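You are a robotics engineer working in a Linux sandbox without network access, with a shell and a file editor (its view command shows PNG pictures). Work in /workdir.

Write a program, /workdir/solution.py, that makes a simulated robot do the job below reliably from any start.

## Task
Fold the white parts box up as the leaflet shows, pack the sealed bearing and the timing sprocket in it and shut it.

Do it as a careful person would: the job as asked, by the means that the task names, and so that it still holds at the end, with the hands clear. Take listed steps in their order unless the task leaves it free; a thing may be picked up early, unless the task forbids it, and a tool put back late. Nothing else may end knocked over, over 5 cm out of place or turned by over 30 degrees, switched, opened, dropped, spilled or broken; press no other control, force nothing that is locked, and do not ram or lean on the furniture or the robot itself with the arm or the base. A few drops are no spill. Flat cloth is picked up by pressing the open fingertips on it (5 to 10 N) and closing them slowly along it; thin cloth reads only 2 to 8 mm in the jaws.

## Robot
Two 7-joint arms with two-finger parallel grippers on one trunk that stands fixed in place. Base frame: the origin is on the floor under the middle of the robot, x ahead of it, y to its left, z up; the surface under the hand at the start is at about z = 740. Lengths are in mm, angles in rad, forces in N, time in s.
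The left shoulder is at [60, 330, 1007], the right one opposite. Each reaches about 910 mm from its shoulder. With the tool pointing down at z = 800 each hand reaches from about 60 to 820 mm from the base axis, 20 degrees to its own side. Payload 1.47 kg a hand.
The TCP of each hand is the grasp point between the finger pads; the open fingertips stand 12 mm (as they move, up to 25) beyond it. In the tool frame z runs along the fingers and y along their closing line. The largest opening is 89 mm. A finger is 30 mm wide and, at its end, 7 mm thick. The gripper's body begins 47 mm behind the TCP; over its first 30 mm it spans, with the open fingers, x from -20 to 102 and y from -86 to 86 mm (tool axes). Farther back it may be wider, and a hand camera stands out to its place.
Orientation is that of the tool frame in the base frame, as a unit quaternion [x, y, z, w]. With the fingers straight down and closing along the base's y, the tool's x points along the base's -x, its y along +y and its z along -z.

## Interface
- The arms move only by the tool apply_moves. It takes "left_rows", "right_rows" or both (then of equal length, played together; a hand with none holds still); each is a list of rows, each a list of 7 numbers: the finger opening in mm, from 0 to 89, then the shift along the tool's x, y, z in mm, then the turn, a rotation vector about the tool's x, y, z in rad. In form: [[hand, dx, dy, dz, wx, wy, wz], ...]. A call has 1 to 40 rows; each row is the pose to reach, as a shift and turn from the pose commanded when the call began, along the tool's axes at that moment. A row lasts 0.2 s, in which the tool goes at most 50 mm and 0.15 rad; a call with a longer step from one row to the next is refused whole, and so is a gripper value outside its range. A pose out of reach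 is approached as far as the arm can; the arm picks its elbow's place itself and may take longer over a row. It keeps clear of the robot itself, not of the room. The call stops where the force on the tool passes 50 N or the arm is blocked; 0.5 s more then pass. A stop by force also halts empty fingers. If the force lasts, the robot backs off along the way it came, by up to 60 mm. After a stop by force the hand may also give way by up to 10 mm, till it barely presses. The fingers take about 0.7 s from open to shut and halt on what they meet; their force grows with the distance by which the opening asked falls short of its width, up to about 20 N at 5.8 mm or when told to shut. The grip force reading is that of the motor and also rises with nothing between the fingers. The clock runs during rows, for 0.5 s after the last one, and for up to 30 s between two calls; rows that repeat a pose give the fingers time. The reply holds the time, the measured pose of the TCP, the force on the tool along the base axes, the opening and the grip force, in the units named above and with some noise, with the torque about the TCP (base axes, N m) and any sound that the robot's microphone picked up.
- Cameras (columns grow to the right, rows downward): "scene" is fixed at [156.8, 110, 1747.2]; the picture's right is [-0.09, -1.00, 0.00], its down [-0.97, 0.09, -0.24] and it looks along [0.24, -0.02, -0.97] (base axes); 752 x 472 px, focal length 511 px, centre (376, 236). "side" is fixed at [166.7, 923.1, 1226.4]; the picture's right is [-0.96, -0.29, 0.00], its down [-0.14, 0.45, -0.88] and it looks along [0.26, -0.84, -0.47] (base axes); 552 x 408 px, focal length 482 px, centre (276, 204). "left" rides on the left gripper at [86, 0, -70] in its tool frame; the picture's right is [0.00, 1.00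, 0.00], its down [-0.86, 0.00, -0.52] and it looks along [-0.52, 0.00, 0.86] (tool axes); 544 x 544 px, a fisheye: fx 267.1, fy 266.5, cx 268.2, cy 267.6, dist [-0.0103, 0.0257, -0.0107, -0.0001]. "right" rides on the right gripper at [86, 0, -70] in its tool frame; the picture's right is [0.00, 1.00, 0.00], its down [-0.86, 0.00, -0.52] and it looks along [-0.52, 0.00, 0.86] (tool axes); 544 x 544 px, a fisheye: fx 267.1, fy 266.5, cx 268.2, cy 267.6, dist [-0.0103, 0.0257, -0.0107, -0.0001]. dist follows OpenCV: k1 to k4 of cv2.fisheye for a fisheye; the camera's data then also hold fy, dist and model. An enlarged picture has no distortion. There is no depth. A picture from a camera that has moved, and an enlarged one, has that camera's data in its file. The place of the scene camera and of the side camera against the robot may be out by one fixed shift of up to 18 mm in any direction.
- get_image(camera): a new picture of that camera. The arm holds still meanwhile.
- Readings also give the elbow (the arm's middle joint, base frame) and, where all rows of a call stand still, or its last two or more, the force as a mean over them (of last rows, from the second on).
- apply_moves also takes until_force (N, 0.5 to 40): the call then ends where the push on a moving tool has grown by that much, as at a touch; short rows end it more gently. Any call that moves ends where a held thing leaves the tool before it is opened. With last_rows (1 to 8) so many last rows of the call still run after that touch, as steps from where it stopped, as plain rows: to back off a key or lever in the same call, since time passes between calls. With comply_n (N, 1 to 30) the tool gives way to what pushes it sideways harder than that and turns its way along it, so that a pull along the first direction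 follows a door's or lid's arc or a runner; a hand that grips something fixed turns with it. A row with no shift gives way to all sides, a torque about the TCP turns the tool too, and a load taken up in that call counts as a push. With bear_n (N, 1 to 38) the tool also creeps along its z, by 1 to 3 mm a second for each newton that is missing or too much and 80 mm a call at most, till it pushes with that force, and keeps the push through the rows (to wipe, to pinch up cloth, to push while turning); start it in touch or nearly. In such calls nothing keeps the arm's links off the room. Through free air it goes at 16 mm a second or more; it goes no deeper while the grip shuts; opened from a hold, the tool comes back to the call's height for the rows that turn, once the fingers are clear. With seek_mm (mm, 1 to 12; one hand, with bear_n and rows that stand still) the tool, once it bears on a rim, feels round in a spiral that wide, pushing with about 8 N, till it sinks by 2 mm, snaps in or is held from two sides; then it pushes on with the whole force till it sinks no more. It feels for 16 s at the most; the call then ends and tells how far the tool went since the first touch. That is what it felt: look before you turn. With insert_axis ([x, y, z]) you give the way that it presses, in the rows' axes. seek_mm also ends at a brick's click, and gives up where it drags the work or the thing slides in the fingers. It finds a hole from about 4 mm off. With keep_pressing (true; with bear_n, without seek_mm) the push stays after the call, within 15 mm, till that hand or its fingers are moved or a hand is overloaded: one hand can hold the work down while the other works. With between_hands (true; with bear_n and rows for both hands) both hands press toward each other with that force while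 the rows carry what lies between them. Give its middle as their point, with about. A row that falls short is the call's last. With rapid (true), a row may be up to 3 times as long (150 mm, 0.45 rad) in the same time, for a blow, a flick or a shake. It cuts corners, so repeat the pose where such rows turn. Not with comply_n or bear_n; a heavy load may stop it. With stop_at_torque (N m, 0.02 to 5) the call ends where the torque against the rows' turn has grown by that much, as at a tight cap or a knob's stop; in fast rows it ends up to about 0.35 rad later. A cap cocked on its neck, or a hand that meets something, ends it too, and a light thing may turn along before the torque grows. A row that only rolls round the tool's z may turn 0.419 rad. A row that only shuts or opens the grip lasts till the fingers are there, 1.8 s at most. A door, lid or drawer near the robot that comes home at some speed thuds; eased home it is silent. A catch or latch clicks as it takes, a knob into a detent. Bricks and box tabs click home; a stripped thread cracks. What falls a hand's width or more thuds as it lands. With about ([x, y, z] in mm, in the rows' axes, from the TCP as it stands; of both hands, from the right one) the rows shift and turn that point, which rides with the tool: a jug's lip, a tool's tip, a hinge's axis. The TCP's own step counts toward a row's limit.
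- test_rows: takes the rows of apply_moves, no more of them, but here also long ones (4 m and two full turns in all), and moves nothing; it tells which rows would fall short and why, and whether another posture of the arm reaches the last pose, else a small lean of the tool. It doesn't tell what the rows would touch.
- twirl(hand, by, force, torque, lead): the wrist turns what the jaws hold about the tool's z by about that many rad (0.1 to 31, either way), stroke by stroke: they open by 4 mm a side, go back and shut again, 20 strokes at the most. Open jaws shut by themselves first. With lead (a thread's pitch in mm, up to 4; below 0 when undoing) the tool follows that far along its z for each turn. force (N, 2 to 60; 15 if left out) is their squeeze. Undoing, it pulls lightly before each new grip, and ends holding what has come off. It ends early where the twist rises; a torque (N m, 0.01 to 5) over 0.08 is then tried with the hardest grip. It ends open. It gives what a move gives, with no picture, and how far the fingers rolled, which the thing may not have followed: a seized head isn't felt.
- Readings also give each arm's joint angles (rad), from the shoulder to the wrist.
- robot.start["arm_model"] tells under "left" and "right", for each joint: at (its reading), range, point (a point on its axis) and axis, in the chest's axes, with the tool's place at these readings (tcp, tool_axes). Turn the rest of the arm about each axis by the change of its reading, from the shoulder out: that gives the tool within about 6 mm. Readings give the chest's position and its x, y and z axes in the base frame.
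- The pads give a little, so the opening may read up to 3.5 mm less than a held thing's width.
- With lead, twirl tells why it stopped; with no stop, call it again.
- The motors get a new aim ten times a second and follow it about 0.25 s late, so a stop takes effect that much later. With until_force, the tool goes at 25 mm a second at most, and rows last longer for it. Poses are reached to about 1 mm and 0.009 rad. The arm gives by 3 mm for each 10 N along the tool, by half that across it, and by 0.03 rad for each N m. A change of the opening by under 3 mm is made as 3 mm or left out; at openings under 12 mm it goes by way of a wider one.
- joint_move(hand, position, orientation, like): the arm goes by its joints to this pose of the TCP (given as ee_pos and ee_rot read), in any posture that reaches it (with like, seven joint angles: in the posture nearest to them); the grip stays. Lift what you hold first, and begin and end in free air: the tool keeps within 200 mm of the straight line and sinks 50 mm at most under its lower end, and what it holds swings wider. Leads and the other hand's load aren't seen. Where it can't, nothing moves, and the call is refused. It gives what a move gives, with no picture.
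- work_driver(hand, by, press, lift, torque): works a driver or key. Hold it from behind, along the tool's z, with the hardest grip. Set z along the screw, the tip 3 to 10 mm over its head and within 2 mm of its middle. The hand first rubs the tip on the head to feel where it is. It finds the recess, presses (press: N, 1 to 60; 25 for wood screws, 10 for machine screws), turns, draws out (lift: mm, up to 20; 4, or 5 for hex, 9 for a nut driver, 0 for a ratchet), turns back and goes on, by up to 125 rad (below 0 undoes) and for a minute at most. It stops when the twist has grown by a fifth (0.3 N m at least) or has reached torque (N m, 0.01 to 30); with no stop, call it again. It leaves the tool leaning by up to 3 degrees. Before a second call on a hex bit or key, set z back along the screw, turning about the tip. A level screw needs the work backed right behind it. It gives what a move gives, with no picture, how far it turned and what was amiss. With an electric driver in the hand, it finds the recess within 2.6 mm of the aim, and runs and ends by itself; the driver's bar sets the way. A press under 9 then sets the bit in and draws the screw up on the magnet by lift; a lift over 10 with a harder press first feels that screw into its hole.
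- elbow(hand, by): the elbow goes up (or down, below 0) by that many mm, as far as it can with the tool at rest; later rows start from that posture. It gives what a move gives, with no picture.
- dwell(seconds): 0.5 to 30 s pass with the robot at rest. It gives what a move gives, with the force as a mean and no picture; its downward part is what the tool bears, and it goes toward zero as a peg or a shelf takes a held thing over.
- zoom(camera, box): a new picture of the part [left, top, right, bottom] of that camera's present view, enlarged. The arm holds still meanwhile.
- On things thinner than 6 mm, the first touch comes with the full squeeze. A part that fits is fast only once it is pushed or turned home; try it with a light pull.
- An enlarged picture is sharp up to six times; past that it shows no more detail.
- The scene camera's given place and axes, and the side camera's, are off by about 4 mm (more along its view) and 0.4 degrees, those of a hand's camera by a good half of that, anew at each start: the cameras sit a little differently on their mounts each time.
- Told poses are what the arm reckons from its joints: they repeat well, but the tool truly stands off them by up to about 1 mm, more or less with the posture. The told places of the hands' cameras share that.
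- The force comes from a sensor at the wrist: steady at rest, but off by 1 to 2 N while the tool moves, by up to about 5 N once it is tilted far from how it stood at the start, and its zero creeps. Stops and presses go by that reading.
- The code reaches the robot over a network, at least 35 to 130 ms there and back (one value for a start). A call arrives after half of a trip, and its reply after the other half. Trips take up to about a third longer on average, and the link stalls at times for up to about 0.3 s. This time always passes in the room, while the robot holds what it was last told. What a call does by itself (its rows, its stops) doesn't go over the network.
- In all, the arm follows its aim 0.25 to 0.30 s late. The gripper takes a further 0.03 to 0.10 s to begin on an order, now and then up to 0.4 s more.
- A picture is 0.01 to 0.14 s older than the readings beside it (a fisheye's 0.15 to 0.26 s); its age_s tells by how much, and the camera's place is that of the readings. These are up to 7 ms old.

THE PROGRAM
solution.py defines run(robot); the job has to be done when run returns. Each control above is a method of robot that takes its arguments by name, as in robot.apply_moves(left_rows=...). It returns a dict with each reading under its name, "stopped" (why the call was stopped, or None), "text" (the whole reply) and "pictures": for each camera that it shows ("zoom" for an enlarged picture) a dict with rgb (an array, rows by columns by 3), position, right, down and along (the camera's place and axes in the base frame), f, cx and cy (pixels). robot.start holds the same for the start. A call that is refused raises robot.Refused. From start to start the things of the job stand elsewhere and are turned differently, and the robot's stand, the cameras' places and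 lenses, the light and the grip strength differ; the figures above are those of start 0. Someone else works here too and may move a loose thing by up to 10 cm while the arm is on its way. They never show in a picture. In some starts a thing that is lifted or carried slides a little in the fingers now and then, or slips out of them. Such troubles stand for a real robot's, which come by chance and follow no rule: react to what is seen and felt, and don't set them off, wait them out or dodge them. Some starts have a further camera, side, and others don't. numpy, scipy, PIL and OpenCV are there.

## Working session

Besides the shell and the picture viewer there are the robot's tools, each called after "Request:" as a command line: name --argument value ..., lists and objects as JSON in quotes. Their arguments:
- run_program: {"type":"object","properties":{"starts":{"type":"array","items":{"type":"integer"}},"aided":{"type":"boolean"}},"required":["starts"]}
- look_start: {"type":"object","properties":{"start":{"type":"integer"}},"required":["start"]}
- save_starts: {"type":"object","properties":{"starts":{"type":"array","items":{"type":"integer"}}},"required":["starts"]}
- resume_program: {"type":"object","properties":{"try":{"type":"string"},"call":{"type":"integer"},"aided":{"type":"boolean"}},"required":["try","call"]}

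Start 0 reads:
clock: 0.0
left_ee_pos: [388.8, 250.9, 1049.1]
left_ee_rot: [0.0, 1.0, 0.0, 0.0]
left_contact_force: [0.0, 0.0, 0.0]
left_torque: [0.0, 0.0, 0.0]
left_width: 88.8
left_gripper_force: 0.0
left_joint angles: [0.613, -0.506, -0.297, 2.257, -0.145, 1.375, -2.761]
left_elbow: [-12.0, 398.9, 1288.0]
right_ee_pos: [448.2, -116.9, 1022.3]
right_ee_rot: [0.0, 1.0, 0.001, 0.0]
right_contact_force: [0.0, 0.0, 0.0]
right_torque: [0.0, 0.0, 0.0]
right_width: 88.8
right_gripper_force: 0.1
right_joint angles: [0.632, -0.12, -0.124, 2.014, -0.014, 1.246, -2.627]
right_elbow: [76.9, -326.1, 1304.0]
chest position: [0.2, -0.0, 1007.0]
chest axes: [[1.0, 0.0, 0.0], [0.0, 1.0, 0.0], [0.0, 0.0, 1.0]]
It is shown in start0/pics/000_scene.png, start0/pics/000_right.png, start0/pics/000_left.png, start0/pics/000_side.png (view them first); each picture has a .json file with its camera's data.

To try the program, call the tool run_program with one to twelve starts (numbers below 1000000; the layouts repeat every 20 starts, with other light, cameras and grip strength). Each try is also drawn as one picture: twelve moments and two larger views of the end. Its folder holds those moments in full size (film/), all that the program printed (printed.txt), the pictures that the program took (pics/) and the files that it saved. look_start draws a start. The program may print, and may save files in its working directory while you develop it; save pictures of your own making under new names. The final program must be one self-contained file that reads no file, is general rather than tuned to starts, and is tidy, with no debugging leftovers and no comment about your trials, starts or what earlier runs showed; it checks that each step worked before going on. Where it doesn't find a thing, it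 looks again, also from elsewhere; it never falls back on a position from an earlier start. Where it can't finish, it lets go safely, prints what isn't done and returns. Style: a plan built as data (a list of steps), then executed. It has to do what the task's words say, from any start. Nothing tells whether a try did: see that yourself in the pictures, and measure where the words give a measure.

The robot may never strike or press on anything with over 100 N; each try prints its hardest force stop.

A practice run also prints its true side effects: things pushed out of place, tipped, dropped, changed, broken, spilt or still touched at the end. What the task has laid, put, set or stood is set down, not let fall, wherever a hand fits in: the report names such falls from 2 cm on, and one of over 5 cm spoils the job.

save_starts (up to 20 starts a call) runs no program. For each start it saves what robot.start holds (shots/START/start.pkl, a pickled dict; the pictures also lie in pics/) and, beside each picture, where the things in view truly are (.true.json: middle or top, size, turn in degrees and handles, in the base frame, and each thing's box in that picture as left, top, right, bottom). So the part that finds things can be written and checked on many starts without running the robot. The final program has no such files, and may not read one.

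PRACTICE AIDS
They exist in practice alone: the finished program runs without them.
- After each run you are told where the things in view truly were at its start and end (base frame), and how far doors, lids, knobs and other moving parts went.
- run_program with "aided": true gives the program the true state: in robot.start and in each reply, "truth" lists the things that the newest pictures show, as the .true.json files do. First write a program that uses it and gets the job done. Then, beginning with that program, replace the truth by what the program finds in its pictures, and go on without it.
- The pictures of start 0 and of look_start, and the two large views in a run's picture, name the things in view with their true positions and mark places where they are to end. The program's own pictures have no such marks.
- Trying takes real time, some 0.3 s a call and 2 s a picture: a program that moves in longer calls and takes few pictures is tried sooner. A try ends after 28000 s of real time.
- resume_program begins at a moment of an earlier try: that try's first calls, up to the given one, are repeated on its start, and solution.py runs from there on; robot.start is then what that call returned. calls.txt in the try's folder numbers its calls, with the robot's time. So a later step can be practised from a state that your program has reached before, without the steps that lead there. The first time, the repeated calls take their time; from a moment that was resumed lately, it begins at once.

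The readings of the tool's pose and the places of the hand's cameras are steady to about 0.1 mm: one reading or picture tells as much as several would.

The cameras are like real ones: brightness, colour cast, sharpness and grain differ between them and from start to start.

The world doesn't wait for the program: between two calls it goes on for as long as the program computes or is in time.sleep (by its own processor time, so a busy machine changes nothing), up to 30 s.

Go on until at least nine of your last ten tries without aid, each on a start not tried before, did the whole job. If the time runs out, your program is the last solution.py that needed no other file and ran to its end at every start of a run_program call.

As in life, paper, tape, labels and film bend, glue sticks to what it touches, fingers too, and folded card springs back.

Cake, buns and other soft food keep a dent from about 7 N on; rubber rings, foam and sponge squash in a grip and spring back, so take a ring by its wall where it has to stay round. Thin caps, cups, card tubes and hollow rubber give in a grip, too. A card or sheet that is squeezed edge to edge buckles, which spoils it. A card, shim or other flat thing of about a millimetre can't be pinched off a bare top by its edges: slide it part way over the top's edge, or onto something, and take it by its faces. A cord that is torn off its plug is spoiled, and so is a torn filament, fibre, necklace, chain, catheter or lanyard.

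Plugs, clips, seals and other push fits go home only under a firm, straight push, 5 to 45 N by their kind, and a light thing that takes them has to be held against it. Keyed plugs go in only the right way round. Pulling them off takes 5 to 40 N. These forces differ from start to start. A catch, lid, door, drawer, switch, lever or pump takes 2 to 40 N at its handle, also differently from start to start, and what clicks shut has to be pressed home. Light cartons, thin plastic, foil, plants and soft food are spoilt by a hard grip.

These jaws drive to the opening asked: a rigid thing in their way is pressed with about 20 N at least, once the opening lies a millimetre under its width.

```bash
cd /workdir; ls -laR . | head -50; cat start0/pics/*.json; nproc; free -g
```

```text
.:
total 16
drwxr-xr-x  4 agent agent 4096 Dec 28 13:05 .
drwxr-xr-x 22 root  root  4096 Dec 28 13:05 ..
drwxr-xr-x  2 agent agent 4096 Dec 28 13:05 pics
drwxr-xr-x  3 agent agent 4096 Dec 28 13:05 start0

./pics:
total 8
drwxr-xr-x 2 agent agent 4096 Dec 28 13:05 .
drwxr-xr-x 4 agent agent 4096 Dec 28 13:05 ..

./start0:
total 12
drwxr-xr-x 3 agent agent 4096 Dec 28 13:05 .
drwxr-xr-x 4 agent agent 4096 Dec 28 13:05 ..
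drwxr-xr-x 2 agent agent 4096 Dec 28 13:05 pics

./start0/pics:
total 1508
drwxr-xr-x 2 agent agent   4096 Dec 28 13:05 .
drwxr-xr-x 3 agent agent   4096 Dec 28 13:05 ..
-rw-r--r-- 1 agent agent    268 Jan  1  1970 000_left.json
-rw-r--r-- 1 agent agent 398804 Jan  1  1970 000_left.png
-rw-r--r-- 1 agent agent    268 Jan  1  1970 000_right.json
-rw-r--r-- 1 agent agent 352090 Jan  1  1970 000_right.png
-rw-r--r-- 1 agent agent    197 Jan  1  1970 000_scene.json
-rw-r--r-- 1 agent agent 450895 Jan  1  1970 000_scene.png
-rw-r--r-- 1 agent agent    195 Jan  1  1970 000_side.json
-rw-r--r-- 1 agent agent 311037 Jan  1  1970 000_side.png
{"position": [303.3, 250.8, 1119.0], "right": [-0.0003, 1.0, 0.0], "down": [0.8567, 0.0002, 0.5157], "along": [0.5157, 0.0003, -0.8567], "f": 267.1, "cx": 268.2, "cy": 267.6, "fy": 266.5, "dist": [-0.0103, 0.0257, -0.0107, -0.0001], "model": "fisheye", "age_s": 0.219}{"position": [363.6, -117.0, 1093.2], "right": [0.0003, 1.0, 0.0026], "down": [0.856, -0.0016, 0.517], "along": [0.517, 0.0021, -0.856], "f": 267.1, "cx": 268.2, "cy": 267.6, "fy": 266.5, "dist": [-0.0103, 0.0257, -0.0107, -0.0001], "model": "fisheye", "age_s": 0.243}{"position": [156.8, 110.0, 1747.2], "right": [-0.0911, -0.9958, 0.0], "down": [-0.9673, 0.0885, -0.2376], "along": [0.2366, -0.0216, -0.9714], "f": 510.8, "cx": 376.0, "cy": 236.0, "age_s": 0.097}{"position": [166.7, 923.1, 1226.4], "right": [-0.9564, -0.292, 0.0], "down": [-0.1377, 0.451, -0.8818], "along": [0.2575, -0.8434, -0.4716], "f": 481.8, "cx": 276.0, "cy": 204.0, "age_s": 0.101}2
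               total        used        free      shared  buff/cache   available
Mem:               3           0           3           0           0           3
Swap:              0           0           0
```

View /workdir/start0/pics/000_scene.png

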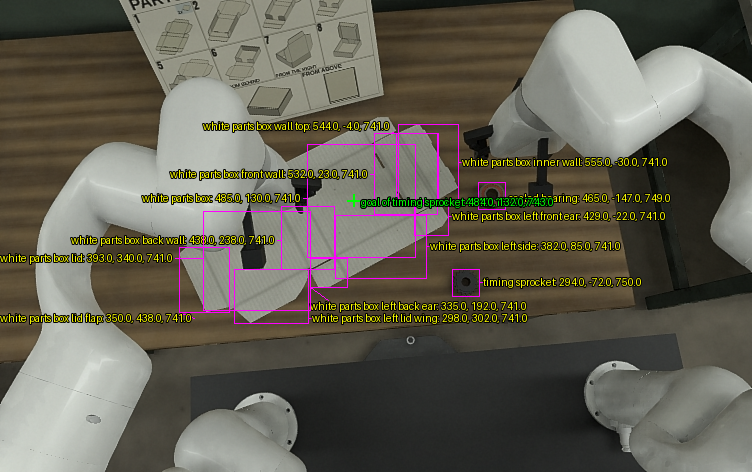

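View /workdir/start0/pics/000_right.png

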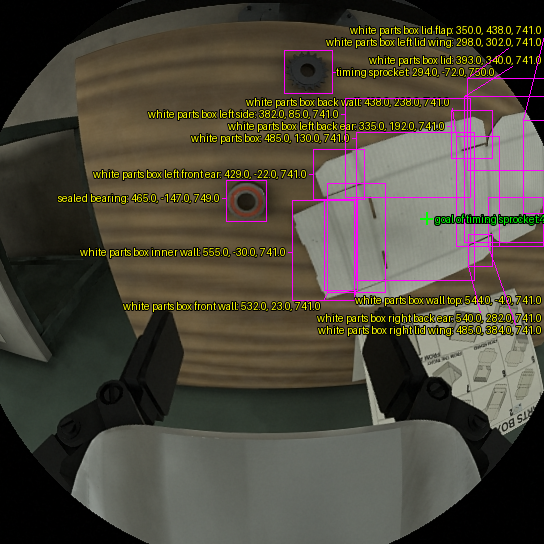

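View /workdir/start0/pics/000_left.png

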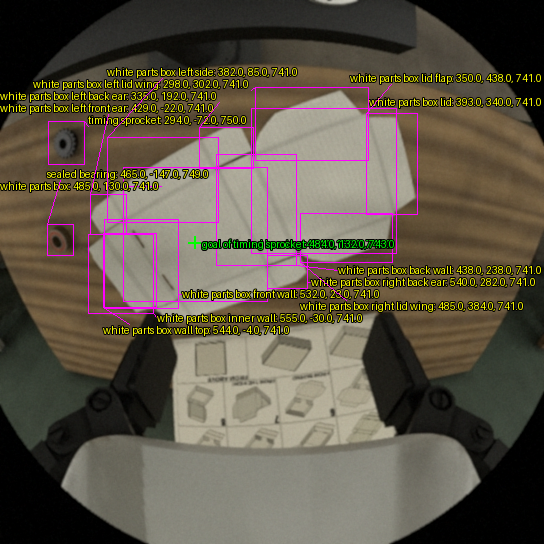

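View /workdir/start0/pics/000_side.png

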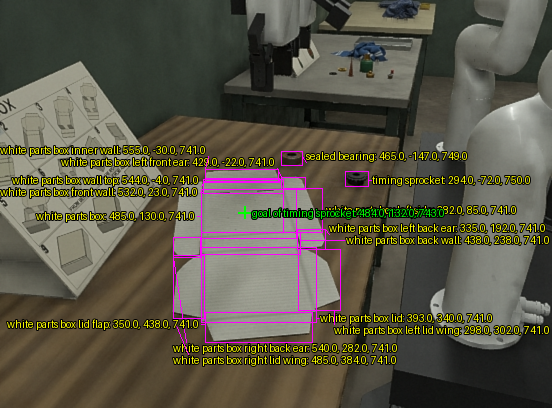

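Request:
save_starts --starts '[0,1,2,3,4,5,6,7,8,9,10,11,12,13,14,15,16,17,18,19]'

```text
shots/0: start.pkl, pics/000_scene.true.json, pics/000_right.true.json, pics/000_left.true.json, pics/000_side.true.json
shots/1: start.pkl, pics/000_scene.true.json, pics/000_right.true.json, pics/000_left.true.json, pics/000_side.true.json
shots/2: start.pkl, pics/000_scene.true.json, pics/000_right.true.json, pics/000_left.true.json, pics/000_side.true.json
shots/3: start.pkl, pics/000_scene.true.json, pics/000_right.true.json, pics/000_left.true.json, pics/000_side.true.json
shots/4: start.pkl, pics/000_scene.true.json, pics/000_right.true.json, pics/000_left.true.json, pics/000_side.true.json
shots/5: start.pkl, pics/000_scene.true.json, pics/000_right.true.json, pics/000_left.true.json, pics/000_side.true.json
shots/6: start.pkl, pics/000_scene.true.json, pics/000_right.true.json, pics/000_left.true.json, pics/000_side.true.json
shots/7: start.pkl, pics/000_scene.true.json, pics/000_right.true.json, pics/000_left.true.json, pics/000_side.true.json
shots/8: start.pkl, pics/000_scene.true.json, pics/000_right.true.json, pics/000_left.true.json, pics/000_side.true.json
shots/9: start.pkl, pics/000_scene.true.json, pics/000_right.true.json, pics/000_left.true.json, pics/000_side.true.json
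shots/10: start.pkl, pics/000_scene.true.json, pics/000_right.true.json, pics/000_left.true.json, pics/000_side.true.json
shots/11: start.pkl, pics/000_scene.true.json, pics/000_right.true.json, pics/000_left.true.json, pics/000_side.true.json
shots/12: start.pkl, pics/000_scene.true.json, pics/000_right.true.json, pics/000_left.true.json, pics/000_side.true.json
shots/13: start.pkl, pics/000_scene.true.json, pics/000_right.true.json, pics/000_left.true.json, pics/000_side.true.json
shots/14: start.pkl, pics/000_scene.true.json, pics/000_right.true.json, pics/000_left.true.json, pics/000_side.true.json
shots/15: start.pkl, pics/000_scene.true.json, pics/000_right.true.json, pics/000_left.true.json, pics/000_side.true.json
shots/16: start.pkl, pics/000_scene.true.json, pics/000_right.true.json, pics/000_left.true.json, pics/000_side.true.json
shots/17: start.pkl, pics/000_scene.true.json, pics/000_right.true.json, pics/000_left.true.json, pics/000_side.true.json
shots/18: start.pkl, pics/000_scene.true.json, pics/000_right.true.json, pics/000_left.true.json, pics/000_side.true.json
shots/19: start.pkl, pics/000_scene.true.json, pics/000_right.true.json, pics/000_left.true.json, pics/000_side.true.json
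```

```bash
cd /workdir; ls shots/0 shots/0/pics; cat shots/0/pics/000_scene.true.json; python3 -c "
import pickle
d=pickle.load(open('shots/0/start.pkl','rb'))
for k,v in d.items():
    if k=='pictures':
        for c,p in v.items(): print(c,{a:(b if a!='rgb' else b.shape) for a,b in p.items()})
    else: print(k,v)
"; python3 -V; pip list 2>/dev/null
```

```text
shots/0:
pics
start.pkl

shots/0/pics:
000_left.json
000_left.png
000_left.true.json
000_right.json
000_right.png
000_right.true.json
000_scene.json
000_scene.png
000_scene.true.json
000_side.json
000_side.png
000_side.true.json
{"time_s": 0.0, "things": [{"name": "white parts box", "centre": [485.0, 130.0, 741.0], "size": [173.0, 183.0, 3.0], "yaw": 24.0, "tilt": 0, "foot_top_z": [740.0, 743.0], "box": [307, 144, 415, 257]}, {"name": "sealed bearing", "centre": [465.0, -147.0, 749.0], "size": [50.0, 50.0, 18.0], "yaw": -23.0, "tilt": 0, "foot_top_z": [740.0, 758.0], "box": [478, 182, 505, 209]}, {"name": "white parts box inside", "top": [484.0, 132.0, 743.0], "size": [146.0, 146.0], "yaw": 24.0}, {"name": "timing sprocket", "centre": [294.0, -72.0, 750.0], "size": [49.0, 49.0, 20.0], "yaw": 38.0, "tilt": 0, "foot_top_z": [740.0, 760.0], "box": [452, 269, 479, 296]}, {"name": "white parts box left front ear", "centre": [429.0, -22.0, 741.0], "handles": [[448.0, -39.0, 741.0]], "moves": "turns", "axis": [-0.92, -0.4, 0.0], "pivot": [417.0, 4.0, 741.0], "now": -0.0, "shut_open": [90.0, 0.0], "box": [414, 203, 448, 235]}, {"name": "white parts box back wall", "centre": [438.0, 238.0, 741.0], "moves": "turns", "axis": [0.92, 0.4, 0.0], "pivot": [448.0, 214.0, 741.0], "now": -0.0, "shut_open": [90.0, 0.0], "box": [281, 206, 334, 269]}, {"name": "white parts box inner wall", "centre": [555.0, -30.0, 741.0], "handles":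 [[562.0, -45.0, 741.0]], "moves": "turns", "axis": [-0.92, -0.4, 0.0], "pivot": [545.0, -7.0, 741.0], "now": 0.0, "shut_open": [90.0, 0.0], "box": [398, 124, 458, 200]}, {"name": "white parts box wall top", "centre": [544.0, -4.0, 741.0], "moves": "turns", "axis": [-0.92, -0.4, 0.0], "pivot": [542.0, 0.0, 741.0], "now": -0.0, "shut_open": [90.0, 0.0], "box": [396, 133, 438, 201]}, {"name": "white parts box left back ear", "centre": [335.0, 192.0, 741.0], "handles": [[336.0, 216.0, 741.0]], "moves": "turns", "axis": [0.92, 0.4, 0.0], "pivot": [346.0, 166.0, 741.0], "now": 0.0, "shut_open": [90.0, 0.0], "box": [310, 258, 347, 287]}, {"name": "white parts box lid", "centre": [393.0, 340.0, 741.0], "moves": "turns", "axis": [0.92, 0.4, 0.0], "pivot": [428.0, 261.0, 741.0], "now": 0.0, "shut_open": [90.0, 0.0], "box": [203, 211, 310, 310]}, {"name": "white parts box front wall", "centre": [532.0, 23.0, 741.0], "moves": "turns", "axis": [-0.92, -0.4, 0.0], "pivot": [522.0, 46.0, 741.0], "now": -0.0, "shut_open": [90.0, 0.0], "box": [374, 133, 437, 214]}, {"name": "white parts box left lid wing", "centre": [298.0, 302.0, 741.0], "handles": [[279.0, 307.0, 741.0]], "moves": "turns", "axis": [-0.4, 0.92, 0.0], "pivot": [318.0, 307.0, 741.0], "now": 0.0, "shut_open": [90.0, 0.0], "box": [234, 269, 308, 323]}, {"name": "white parts box right back ear", "centre": [540.0, 282.0, 741.0], "handles": [[528.0, 300.0, 741.0]], "moves": "turns", "axis": [0.92, 0.4, 0.0], "pivot": [553.0, 256.0, 741.0], "now": 0.0, "shut_open": [90.0, 0.0]}, {"name": "white parts box right lid wing", "centre": [485.0, 384.0, 741.0], "handles": [[494.0, 401.0, 741.0]], "moves": "turns", "axis": [0.4, -0.92, 0.0], "pivot": [468.0, 373.0, 741.0], "now": 0.0, "shut_open": [90.0, 0.0]}, {"name": "white parts box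 left side", "centre": [382.0, 85.0, 741.0], "moves": "turns", "axis": [-0.4, 0.92, 0.0], "pivot": [406.0, 95.0, 741.0], "now": 0.0, "shut_open": [90.0, 0.0], "box": [335, 215, 426, 278]}, {"name": "white parts box lid flap", "centre": [350.0, 438.0, 741.0], "handles": [[344.0, 451.0, 741.0]], "moves": "turns", "axis": [0.92, 0.4, 0.0], "pivot": [358.0, 419.0, 741.0], "now": 0.0, "shut_open": [90.0, 0.0], "box": [179, 247, 229, 312]}]}stopped None
text clock: 0.0
left_ee_pos: [388.8, 250.9, 1049.1]
left_ee_rot: [0.0, 1.0, 0.0, 0.0]
left_contact_force: [0.0, 0.0, 0.0]
left_torque: [0.0, 0.0, 0.0]
left_width: 88.8
left_gripper_force: 0.0
left_joint angles: [0.613, -0.506, -0.297, 2.257, -0.145, 1.375, -2.761]
left_elbow: [-12.0, 398.9, 1288.0]
right_ee_pos: [448.2, -116.9, 1022.3]
right_ee_rot: [0.0, 1.0, 0.001, 0.0]
right_contact_force: [0.0, 0.0, 0.0]
right_torque: [0.0, 0.0, 0.0]
right_width: 88.8
right_gripper_force: 0.1
right_joint angles: [0.632, -0.12, -0.124, 2.014, -0.014, 1.246, -2.627]
right_elbow: [76.9, -326.1, 1304.0]
chest position: [0.2, -0.0, 1007.0]
chest axes: [[1.0, 0.0, 0.0], [0.0, 1.0, 0.0], [0.0, 0.0, 1.0]]
clock 0.0
left_ee_pos [388.8, 250.9, 1049.1]
left_ee_rot [0.0, 1.0, 0.0, 0.0]
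left_contact_force [0.0, 0.0, 0.0]
left_torque [0.0, 0.0, 0.0]
left_width 88.8
left_gripper_force 0.0
left_joint angles [0.613, -0.506, -0.297, 2.257, -0.145, 1.375, -2.761]
left_elbow [-12.0, 398.9, 1288.0]
right_ee_pos [448.2, -116.9, 1022.3]
right_ee_rot [0.0, 1.0, 0.001, 0.0]
right_contact_force [0.0, 0.0, 0.0]
right_torque [0.0, 0.0, 0.0]
right_width 88.8
right_gripper_force 0.1
right_joint angles [0.632, -0.12, -0.124, 2.014, -0.014, 1.246, -2.627]
right_elbow [76.9, -326.1, 1304.0]
chest position [0.2, -0.0, 1007.0]
chest axes [[1.0, 0.0, 0.0], [0.0, 1.0, 0.0], [0.0, 0.0, 1.0]]
scene {'position': array([ 156.8,  110. , 1747.2]), 'right': array([-0.0911, -0.9958,  0.    ]), 'down': array([-0.9673,  0.0885, -0.2376]), 'along': array([ 0.2366, -0.0216, -0.9714]), 'f': 510.8, 'cx': 376.0, 'cy': 236.0, 'age_s': 0.097, 'rgb': (472, 752, 3)}
right {'position': array([ 363.6, -117. , 1093.2]), 'right': array([3.0e-04, 1.0e+00, 2.6e-03]), 'down': array([ 0.856 , -0.0016,  0.517 ]), 'along': array([ 0.517 ,  0.0021, -0.856 ]), 'f': 267.1, 'cx': 268.2, 'cy': 267.6, 'fy': 266.5, 'dist': array([-0.0103,  0.0257, -0.0107, -0.0001]), 'model': 'fisheye', 'age_s': 0.243, 'rgb': (544, 544, 3)}
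left {'position': array([ 303.3,  250.8, 1119. ]), 'right': array([-3.e-04,  1.e+00,  0.e+00]), 'down': array([8.567e-01, 2.000e-04, 5.157e-01]), 'along': array([ 5.157e-01,  3.000e-04, -8.567e-01]), 'f': 267.1, 'cx': 268.2, 'cy': 267.6, 'fy': 266.5, 'dist': array([-0.0103,  0.0257, -0.0107, -0.0001]), 'model': 'fisheye', 'age_s': 0.219, 'rgb': (544, 544, 3)}
side {'position': array([ 166.7,  923.1, 1226.4]), 'right': array([-0.9564, -0.292 ,  0.    ]), 'down': array([-0.1377,  0.451 , -0.8818]), 'along': array([ 0.2575, -0.8434, -0.4716]), 'f': 481.8, 'cx': 276.0, 'cy': 204.0, 'age_s': 0.101, 'rgb': (408, 552, 3)}
arm_model {'left': {'at': [0.61313, -0.50649, -0.29636, 2.25689, -0.14486, 1.37514, -2.76094], 'range': [[-3.05433, 3.05433], [-2.02458, 2.05949], [-3.05433, 3.05433], [-0.05236, 3.15905], [-3.05433, 3.05433], [-1.65806, 3.10669], [-3.05433, 3.05433]], 'point': [[60.0, 330.0, 0.0], [60.0, 330.0, 0.0], [-56.3, 411.8, 256.2], [-11.5, 399.1, 280.6], [318.4, 279.1, 289.0], [318.4, 279.1, 289.0], [388.9, 250.9, 191.9]], 'axis': [[0.0, 0.0, -1.0], [0.5754, 0.8179, 0.0], [0.3968, -0.2792, -0.8744], [0.3414, 0.9292, -0.1417], [-0.9106, 0.3643, 0.195], [0.3714, 0.9285, -0.0001], [0.0006, -0.0001, 1.0]], 'slides': [False, False, False, False, False, False, False], 'tcp': [388.8, 250.9, 42.2], 'tool_axes': [[-1.0, -0.0001, 0.0006], [-0.0001, 1.0, 0.0001], [-0.0006, 0.0001, -1.0]]}, 'right': {'at': [0.63181, -0.12113, -0.12339, 2.01394, -0.01379, 1.24599, -2.62724], 'range': [[-3.05433, 3.05433], [-2.02458, 2.05949], [-3.05433, 3.05433], [-0.05236, 3.15905], [-3.05433, 3.05433], [-1.65806, 3.10669], [-3.05433, 3.05433]], 'point': [[60.0, -330.0, 0.0], [60.0, -330.0, 0.0], [31.4, -350.9, 290.9], [77.0, -325.6, 297.1], [381.8, -154.8, 262.0], [381.8, -154.8, 262.0], [448.0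, -117.2, 165.1]], 'axis': [[0.0, 0.0, 1.0], [-0.5906, 0.807, 0.0], [-0.0975, -0.0713, 0.9927], [-0.4875, 0.873, 0.0149], [0.8257, 0.4665, -0.3173], [-0.4914, 0.8709, 0.0019], [0.0007, 0.0025, -1.0]], 'slides': [False, False, False, False, False, False, False], 'tcp': [448.1, -116.8, 15.3], 'tool_axes': [[-1.0, 0.0007, -0.0007], [0.0007, 1.0, 0.0025], [0.0007, 0.0025, -1.0]]}}
Python 3.13.15
```

```bash
cd /workdir; mkdir -p v; python3 -c "
from PIL import Image
for k in range(2):
    im=Image.new('RGB',(752*3,472*4))
    for i in range(12):
        s=k*12+i
        if s<20: im.paste(Image.open(f'shots/{s}/pics/000_scene.png'),((i%3)*752,(i//3)*472))
    im.save(f'v/all{k}.png')
"
```

```text
(no output)
```

View /workdir/v/all0.png

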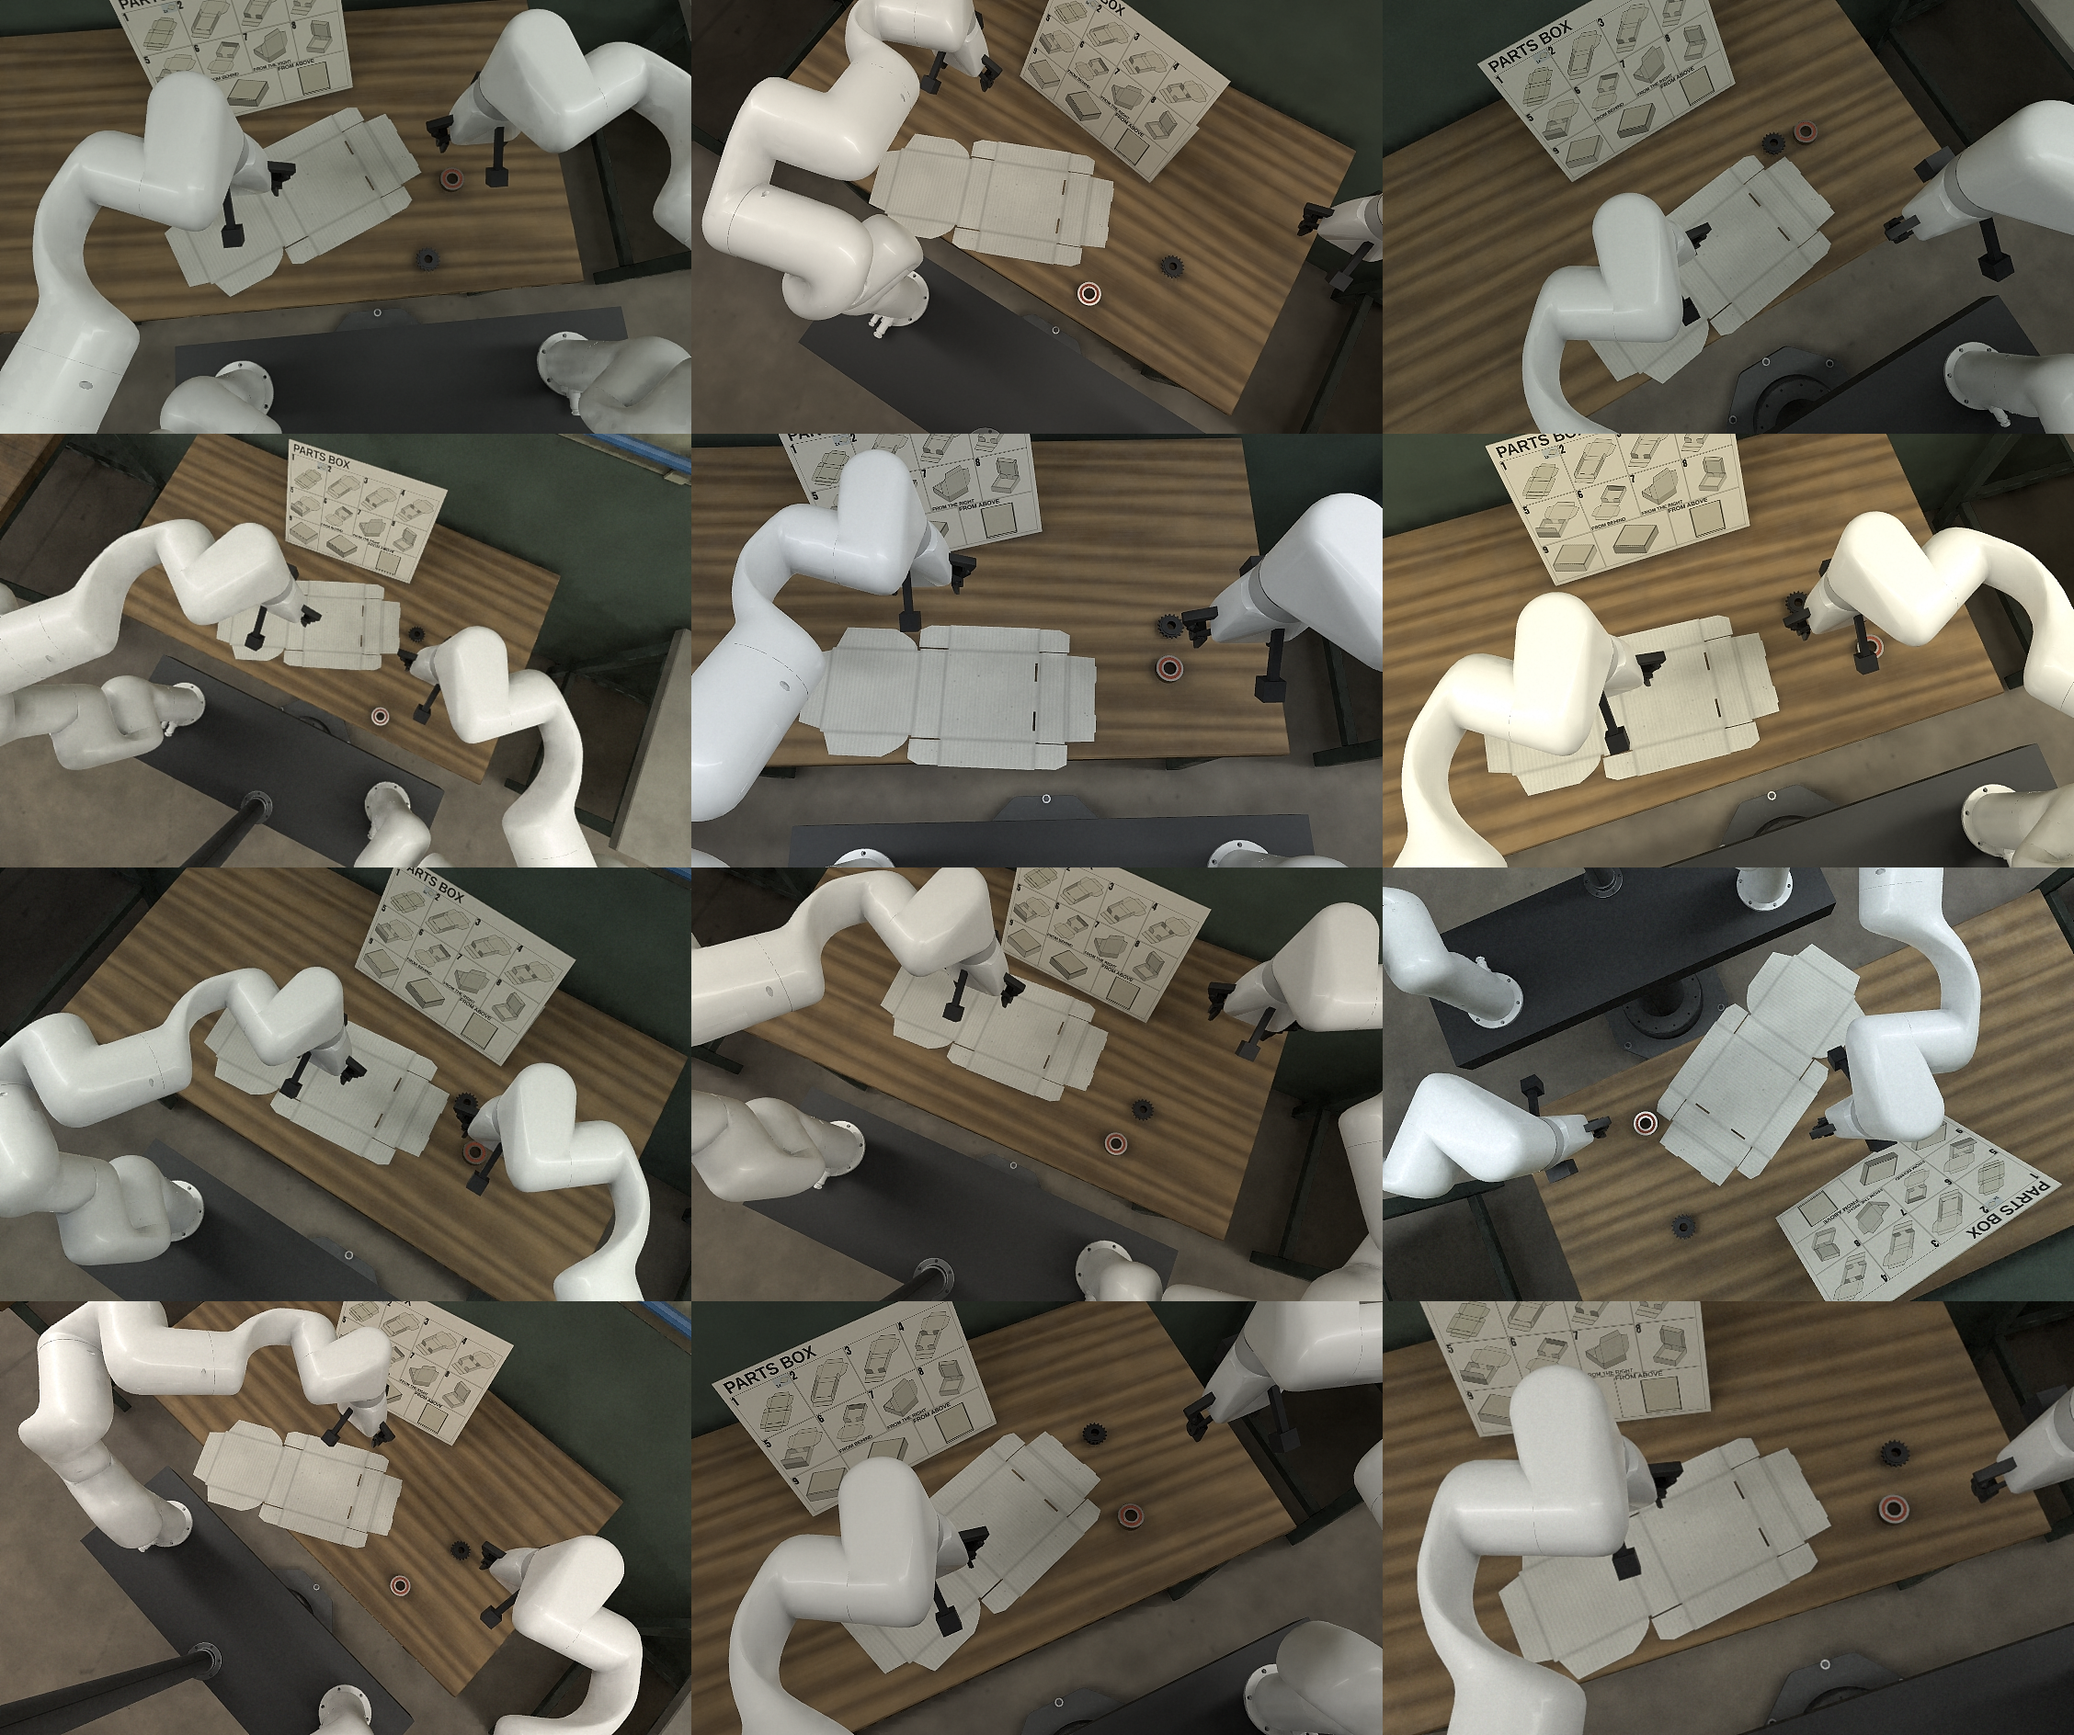

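```bash
cd /workdir; cat > tab.py <<'E'
import json,pickle,glob,numpy as np
for s in range(20):
    T={}
    for f in glob.glob(f'shots/{s}/pics/*.true.json'):
        for t in json.load(open(f))['things']: T[t['name']]=t
    d=pickle.load(open(f'shots/{s}/start.pkl','rb'))
    b=T['white parts box']
    print(s,b['centre'],b['size'],b['yaw'],'in',T.get('white parts box inside',{}).get('size'),'|B',T['sealed bearing']['centre'],T['sealed bearing']['size'],'|S',T['timing sprocket']['centre'],T['timing sprocket']['size'],list(d['pictures']), d['chest position'], d['left_ee_pos'],d['right_ee_pos'], d['left_ee_rot'], d['right_ee_rot'])
    print('    ',[n for n in T if not n.startswith('white parts box')], d['arm_model']['left']['point'][0],d['arm_model']['right']['point'][0], d['pictures']['scene']['position'], d['pictures']['scene']['f'])
E
python3 tab.py; python3 -c "import numpy,scipy,cv2,PIL;print(numpy.__version__,scipy.__version__,cv2.__version__)"; python3 -c "import mujoco" ; python3 -c "import matplotlib"; which gcc g++ cc
```

```text
0 [485.0, 130.0, 741.0] [173.0, 183.0, 3.0] 24.0 in [146.0, 146.0] |B [465.0, -147.0, 749.0] [50.0, 50.0, 18.0] |S [294.0, -72.0, 750.0] [49.0, 49.0, 20.0] ['scene', 'right', 'left', 'side'] [0.2, -0.0, 1007.0] [388.8, 250.9, 1049.1] [448.2, -116.9, 1022.3] [0.0, 1.0, 0.0, 0.0] [0.0, 1.0, 0.001, 0.0]
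     ['sealed bearing', 'timing sprocket'] [60.0, 330.0, 0.0] [60.0, -330.0, 0.0] [ 156.8  110.  1747.2] 510.8
1 [394.0, 214.0, 741.0] [173.0, 183.0, 3.0] 22.0 in [146.0, 146.0] |B [283.0, -21.0, 749.0] [50.0, 50.0, 18.0] |S [432.0, -149.0, 750.0] [49.0, 49.0, 20.0] ['scene', 'right', 'left', 'side'] [-0.1, -0.0, 1007.0] [496.6, 404.8, 987.8] [549.7, -329.9, 988.4] [0.0, 1.0, 0.0, 0.0] [0.0, 1.0, 0.0, 0.0]
     ['sealed bearing', 'timing sprocket', 'leaflet'] [60.0, 330.0, 0.0] [60.0, -330.0, 0.0] [ 127.2   15.9 1825.3] 524.4
2 [522.0, -58.0, 741.0] [173.0, 183.0, 3.0] 9.0 in [146.0, 146.0] |B [656.0, -306.0, 749.0] [50.0, 50.0, 18.0] |S [668.0, -232.0, 750.0] [49.0, 49.0, 20.0] ['scene', 'right', 'left', 'side'] [0.1, 0.2, 1006.9] [520.6, 83.1, 975.9] [380.6, -262.9, 1081.8] [-0.001, 1.0, 0.0, 0.0] [0.0, 1.0, 0.0, 0.001]
     ['sealed bearing', 'timing sprocket'] [60.0, 330.0, 0.0] [60.0, -330.0, 0.0] [ 392.2   46.1 1728.8] 515.0
3 [470.0, 31.0, 741.0] [173.0, 183.0, 3.0] 22.0 in [146.0, 146.0] |B [275.0, -210.0, 749.0] [50.0, 50.0, 18.0] |S [545.0, -210.0, 750.0] [49.0, 49.0, 20.0] ['scene', 'right', 'left', 'side'] [0.1, -0.2, 1007.0] [381.6, 87.2, 1081.7] [394.0, -243.8, 1043.7] [0.0, 1.0, 0.0, 0.0] [0.0, 1.0, 0.001, 0.0]
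     ['sealed bearing', 'timing sprocket'] [60.0, 330.0, 0.0] [60.0, -330.0, 0.0] [ 240.7 -118.7 1775. ] 370.4
4 [394.0, 109.0, 741.0] [173.0, 183.0, 3.0] -4.0 in [146.0, 146.0] |B [436.0, -235.0, 749.0] [50.0, 50.0, 18.0] |S [522.0, -245.0, 750.0] [49.0, 49.0, 20.0] ['scene', 'right', 'left', 'side'] [0.0, -0.0, 1006.9] [519.1, 191.4, 988.8] [397.4, -239.0, 1081.2] [-0.001, 1.0, 0.001, 0.001] [0.004, 1.0, 0.001, -0.001]
     ['sealed bearing', 'timing sprocket', 'leaflet'] [60.0, 330.0, 0.0] [60.0, -330.0, 0.0] [ 176.4   17.4 1761.9] 584.5
5 [463.0, 173.0, 741.0] [173.0, 183.0, 3.0] -4.0 in [146.0, 146.0] |B [432.0, -228.0, 749.0] [50.0, 50.0, 18.0] |S [561.0, -124.0, 750.0] [49.0, 49.0, 20.0] ['scene', 'right', 'left', 'side'] [-0.0, -0.1, 1007.0] [442.1, 233.4, 1017.7] [448.7, -112.8, 974.2] [0.0, 1.0, 0.0, 0.0] [-0.001, 1.0, -0.001, 0.0]
     ['sealed bearing', 'timing sprocket'] [60.0, 330.0, 0.0] [60.0, -330.0, 0.0] [ 235.1  123.6 1792. ] 597.2
6 [498.0, 159.0, 741.0] [173.0, 183.0, 3.0] 5.0 in [146.0, 146.0] |B [505.0, -143.0, 749.0] [50.0, 50.0, 18.0] |S [593.0, -74.0, 750.0] [49.0, 49.0, 20.0] ['scene', 'right', 'left', 'side'] [-0.1, 0.0, 1006.9] [426.2, 180.1, 1011.6] [439.7, -145.4, 1063.1] [0.0, 1.0, 0.0, 0.0] [0.0, 1.0, 0.0, 0.001]
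     ['sealed bearing', 'timing sprocket'] [60.0, 330.0, 0.0] [60.0, -330.0, 0.0] [ 120.2  -65.2 2013. ] 648.4
7 [490.0, 57.0, 741.0] [173.0, 183.0, 3.0] 1.0 in [146.0, 146.0] |B [323.0, -253.0, 749.0] [50.0, 50.0, 18.0] |S [423.0, -283.0, 750.0] [49.0, 49.0, 20.0] ['scene', 'right', 'left', 'side'] [-0.0, -0.1, 1006.7] [450.3, 108.2, 1004.9] [567.2, -346.5, 1025.4] [-0.001, 1.0, 0.0, 0.001] [0.001, 1.0, -0.001, 0.0]
     ['sealed bearing', 'timing sprocket'] [60.0, 330.0, 0.0] [60.0, -330.0, 0.0] [ 137.1 -133.1 1742.4] 465.5
8 [466.0, 94.0, 741.0] [173.0, 183.0, 3.0] 30.0 in [146.0, 146.0] |B [449.0, -127.0, 749.0] [50.0, 50.0, 18.0] |S [681.0, -139.0, 750.0] [49.0, 49.0, 20.0] ['scene', 'right', 'left', 'side'] [0.3, -0.1, 1007.1] [592.0, 229.6, 976.1] [442.7, -214.4, 976.2] [-0.001, 1.0, 0.0, 0.0] [0.0, 1.0, 0.0, 0.0]
     ['sealed bearing', 'timing sprocket', 'leaflet'] [60.0, 330.0, 0.0] [60.0, -330.0, 0.0] [ 535.5   38.3 1783. ] 513.2
9 [423.0, 107.0, 741.0] [173.0, 183.0, 3.0] 28.0 in [146.0, 146.0] |B [372.0, -219.0, 749.0] [50.0, 50.0, 18.0] |S [550.0, -269.0, 750.0] [49.0, 49.0, 20.0] ['scene', 'right', 'left', 'side'] [-0.1, 0.2, 1007.1] [535.9, 90.3, 972.5] [482.8, -341.7, 1024.4] [0.0, 1.0, 0.0, 0.0] [0.0, 1.0, 0.0, 0.001]
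     ['sealed bearing', 'timing sprocket', 'leaflet'] [60.0, 330.0, 0.0] [60.0, -330.0, 0.0] [ 219.5 -155.2 1799.6] 434.4
10 [578.0, -23.0, 741.0] [173.0, 183.0, 3.0] 21.0 in [146.0, 146.0] |B [474.0, -251.0, 749.0] [50.0, 50.0, 18.0] |S [670.0, -269.0, 750.0] [49.0, 49.0, 20.0] ['scene', 'right', 'left', 'side'] [-0.0, -0.0, 1007.0] [446.5, 120.9, 1004.5] [476.9, -351.9, 1044.0] [0.0, 1.0, 0.001, -0.001] [0.0, 1.0, 0.0, -0.001]
     ['sealed bearing', 'timing sprocket'] [60.0, 330.0, 0.0] [60.0, -330.0, 0.0] [ 229.9   76.  1704.6] 553.6
11 [494.0, 223.0, 741.0] [173.0, 183.0, 3.0] 9.0 in [146.0, 146.0] |B [436.0, -96.0, 749.0] [50.0, 50.0, 18.0] |S [531.0, -137.0, 750.0] [49.0, 49.0, 20.0] ['scene', 'right', 'left', 'side'] [0.1, 0.1, 1007.0] [484.5, 326.4, 1046.2] [367.1, -136.6, 1075.0] [-0.001, 1.0, 0.001, 0.0] [0.0, 1.0, 0.0, 0.0]
     ['sealed bearing', 'timing sprocket'] [60.0, 330.0, 0.0] [60.0, -330.0, 0.0] [ 245.6  267.3 1744.9] 648.4
12 [514.0, 125.0, 741.0] [173.0, 183.0, 3.0] -18.0 in [146.0, 146.0] |B [635.0, -197.0, 749.0] [50.0, 50.0, 18.0] |S [471.0, -218.0, 750.0] [49.0, 49.0, 20.0] ['scene', 'right', 'left', 'side'] [-0.2, 0.0, 1007.0] [425.3, 183.2, 1028.1] [435.8, -155.7, 1011.4] [-0.001, 1.0, 0.0, 0.0] [-0.001, 1.0, 0.0, -0.001]
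     ['sealed bearing', 'timing sprocket'] [60.0, 330.0, 0.0] [60.0, -330.0, 0.0] [ 212.6   18.2 1787. ] 578.9
13 [535.0, 61.0, 741.0] [173.0, 183.0, 3.0] -21.0 in [146.0, 146.0] |B [541.0, -216.0, 749.0] [50.0, 50.0, 18.0] |S [730.0, -181.0, 750.0] [49.0, 49.0, 20.0] ['scene', 'right', 'left', 'side'] [-0.1, 0.1, 1007.0] [430.1, 170.4, 1001.5] [419.0, -195.9, 1032.6] [0.0, 1.0, 0.0, 0.0] [0.0, 1.0, -0.001, -0.001]
     ['sealed bearing', 'timing sprocket'] [60.0, 330.0, 0.0] [60.0, -330.0, 0.0] [ 644.7 -122.7 1771.2] 563.9
14 [386.0, 69.0, 741.0] [173.0, 183.0, 3.0] 8.0 in [146.0, 146.0] |B [290.0, -230.0, 749.0] [50.0, 50.0, 18.0] |S [499.0, -281.0, 750.0] [49.0, 49.0, 20.0] ['scene', 'right', 'left', 'side'] [-0.2, 0.1, 1006.9] [448.9, 113.6, 1044.1] [390.1, -249.9, 1083.0] [-0.001, 1.0, 0.0, 0.0] [0.0, 1.0, 0.0, 0.002]
     ['sealed bearing', 'timing sprocket', 'leaflet'] [60.0, 330.0, 0.0] [60.0, -330.0, 0.0] [ 390.6 -169.7 1781.3] 502.9
15 [406.0, 133.0, 741.0] [173.0, 183.0, 3.0] -5.0 in [146.0, 146.0] |B [494.0, -111.0, 749.0] [50.0, 50.0, 18.0] |S [576.0, -114.0, 750.0] [49.0, 49.0, 20.0] ['scene', 'right', 'left', 'side'] [-0.0, -0.0, 1006.8] [407.2, 220.4, 1068.4] [420.2, -194.7, 1061.0] [-0.001, 1.0, 0.0, 0.0] [0.0, 1.0, 0.0, 0.001]
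     ['sealed bearing', 'timing sprocket'] [60.0, 330.0, 0.0] [60.0, -330.0, 0.0] [ 160.1    2.8 1683.4] 611.0
16 [564.0, 100.0, 741.0] [173.0, 183.0, 3.0] -2.0 in [146.0, 146.0] |B [410.0, -139.0, 749.0] [50.0, 50.0, 18.0] |S [536.0, -243.0, 750.0] [49.0, 49.0, 20.0] ['scene', 'right', 'left', 'side'] [-0.1, 0.0, 1007.0] [434.6, 159.0, 1004.9] [420.4, -193.4, 1042.5] [0.0, 1.0, 0.0, 0.0] [0.0, 1.0, -0.001, 0.0]
     ['sealed bearing', 'timing sprocket'] [60.0, 330.0, 0.0] [60.0, -330.0, 0.0] [ 371.8  134.6 1749.2] 624.7
17 [504.0, 113.0, 741.0] [173.0, 183.0, 3.0] -19.0 in [146.0, 146.0] |B [416.0, -100.0, 749.0] [50.0, 50.0, 18.0] |S [602.0, -87.0, 750.0] [49.0, 49.0, 20.0] ['scene', 'right', 'left', 'side'] [-0.1, 0.2, 1007.0] [550.8, 193.1, 974.6] [411.1, -212.7, 1039.4] [-0.001, 1.0, 0.0, 0.001] [-0.001, 1.0, 0.0, 0.002]
     ['sealed bearing', 'timing sprocket', 'leaflet'] [60.0, 330.0, 0.0] [60.0, -330.0, 0.0] [ 288.2  -66.4 1720.5] 411.6
18 [508.0, 129.0, 741.0] [173.0, 183.0, 3.0] -11.0 in [146.0, 146.0] |B [589.0, -173.0, 749.0] [50.0, 50.0, 18.0] |S [460.0, -121.0, 750.0] [49.0, 49.0, 20.0] ['scene', 'right', 'left', 'side'] [0.1, 0.0, 1007.0] [438.8, 146.7, 1010.1] [404.8, -222.9, 1033.8] [0.0, 1.0, 0.0, 0.0] [-0.001, 1.0, 0.0, 0.0]
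     ['sealed bearing', 'timing sprocket'] [60.0, 330.0, 0.0] [60.0, -330.0, 0.0] [ 638.8   49.  1733. ] 624.6
19 [501.0, 184.0, 741.0] [173.0, 183.0, 3.0] 40.0 in [146.0, 146.0] |B [444.0, -61.0, 749.0] [50.0, 50.0, 18.0] |S [652.0, -184.0, 750.0] [49.0, 49.0, 20.0] ['scene', 'right', 'left', 'side'] [-0.1, 0.2, 1007.0] [411.4, 212.5, 1019.7] [442.5, -136.1, 1046.9] [0.0, 1.0, 0.0, 0.0] [0.001, 1.0, 0.0, 0.0]
     ['sealed bearing', 'timing sprocket'] [60.0, 330.0, 0.0] [60.0, -330.0, 0.0] [  96.2 -177.8 2068.5] 648.4
2.3.5 1.16.1 4.12.0Traceback (most recent call last):
  File "<string>", line 1, in <module>
    import matplotlib
ModuleNotFoundError: No module named 'matplotlib'
which: no gcc in (/usr/local/sbin:/usr/local/bin:/usr/sbin:/usr/bin:/sbin:/bin)
which: no g++ in (/usr/local/sbin:/usr/local/bin:/usr/sbin:/usr/bin:/sbin:/bin)
which: no cc in (/usr/local/sbin:/usr/local/bin:/usr/sbin:/usr/bin:/sbin:/bin)
```

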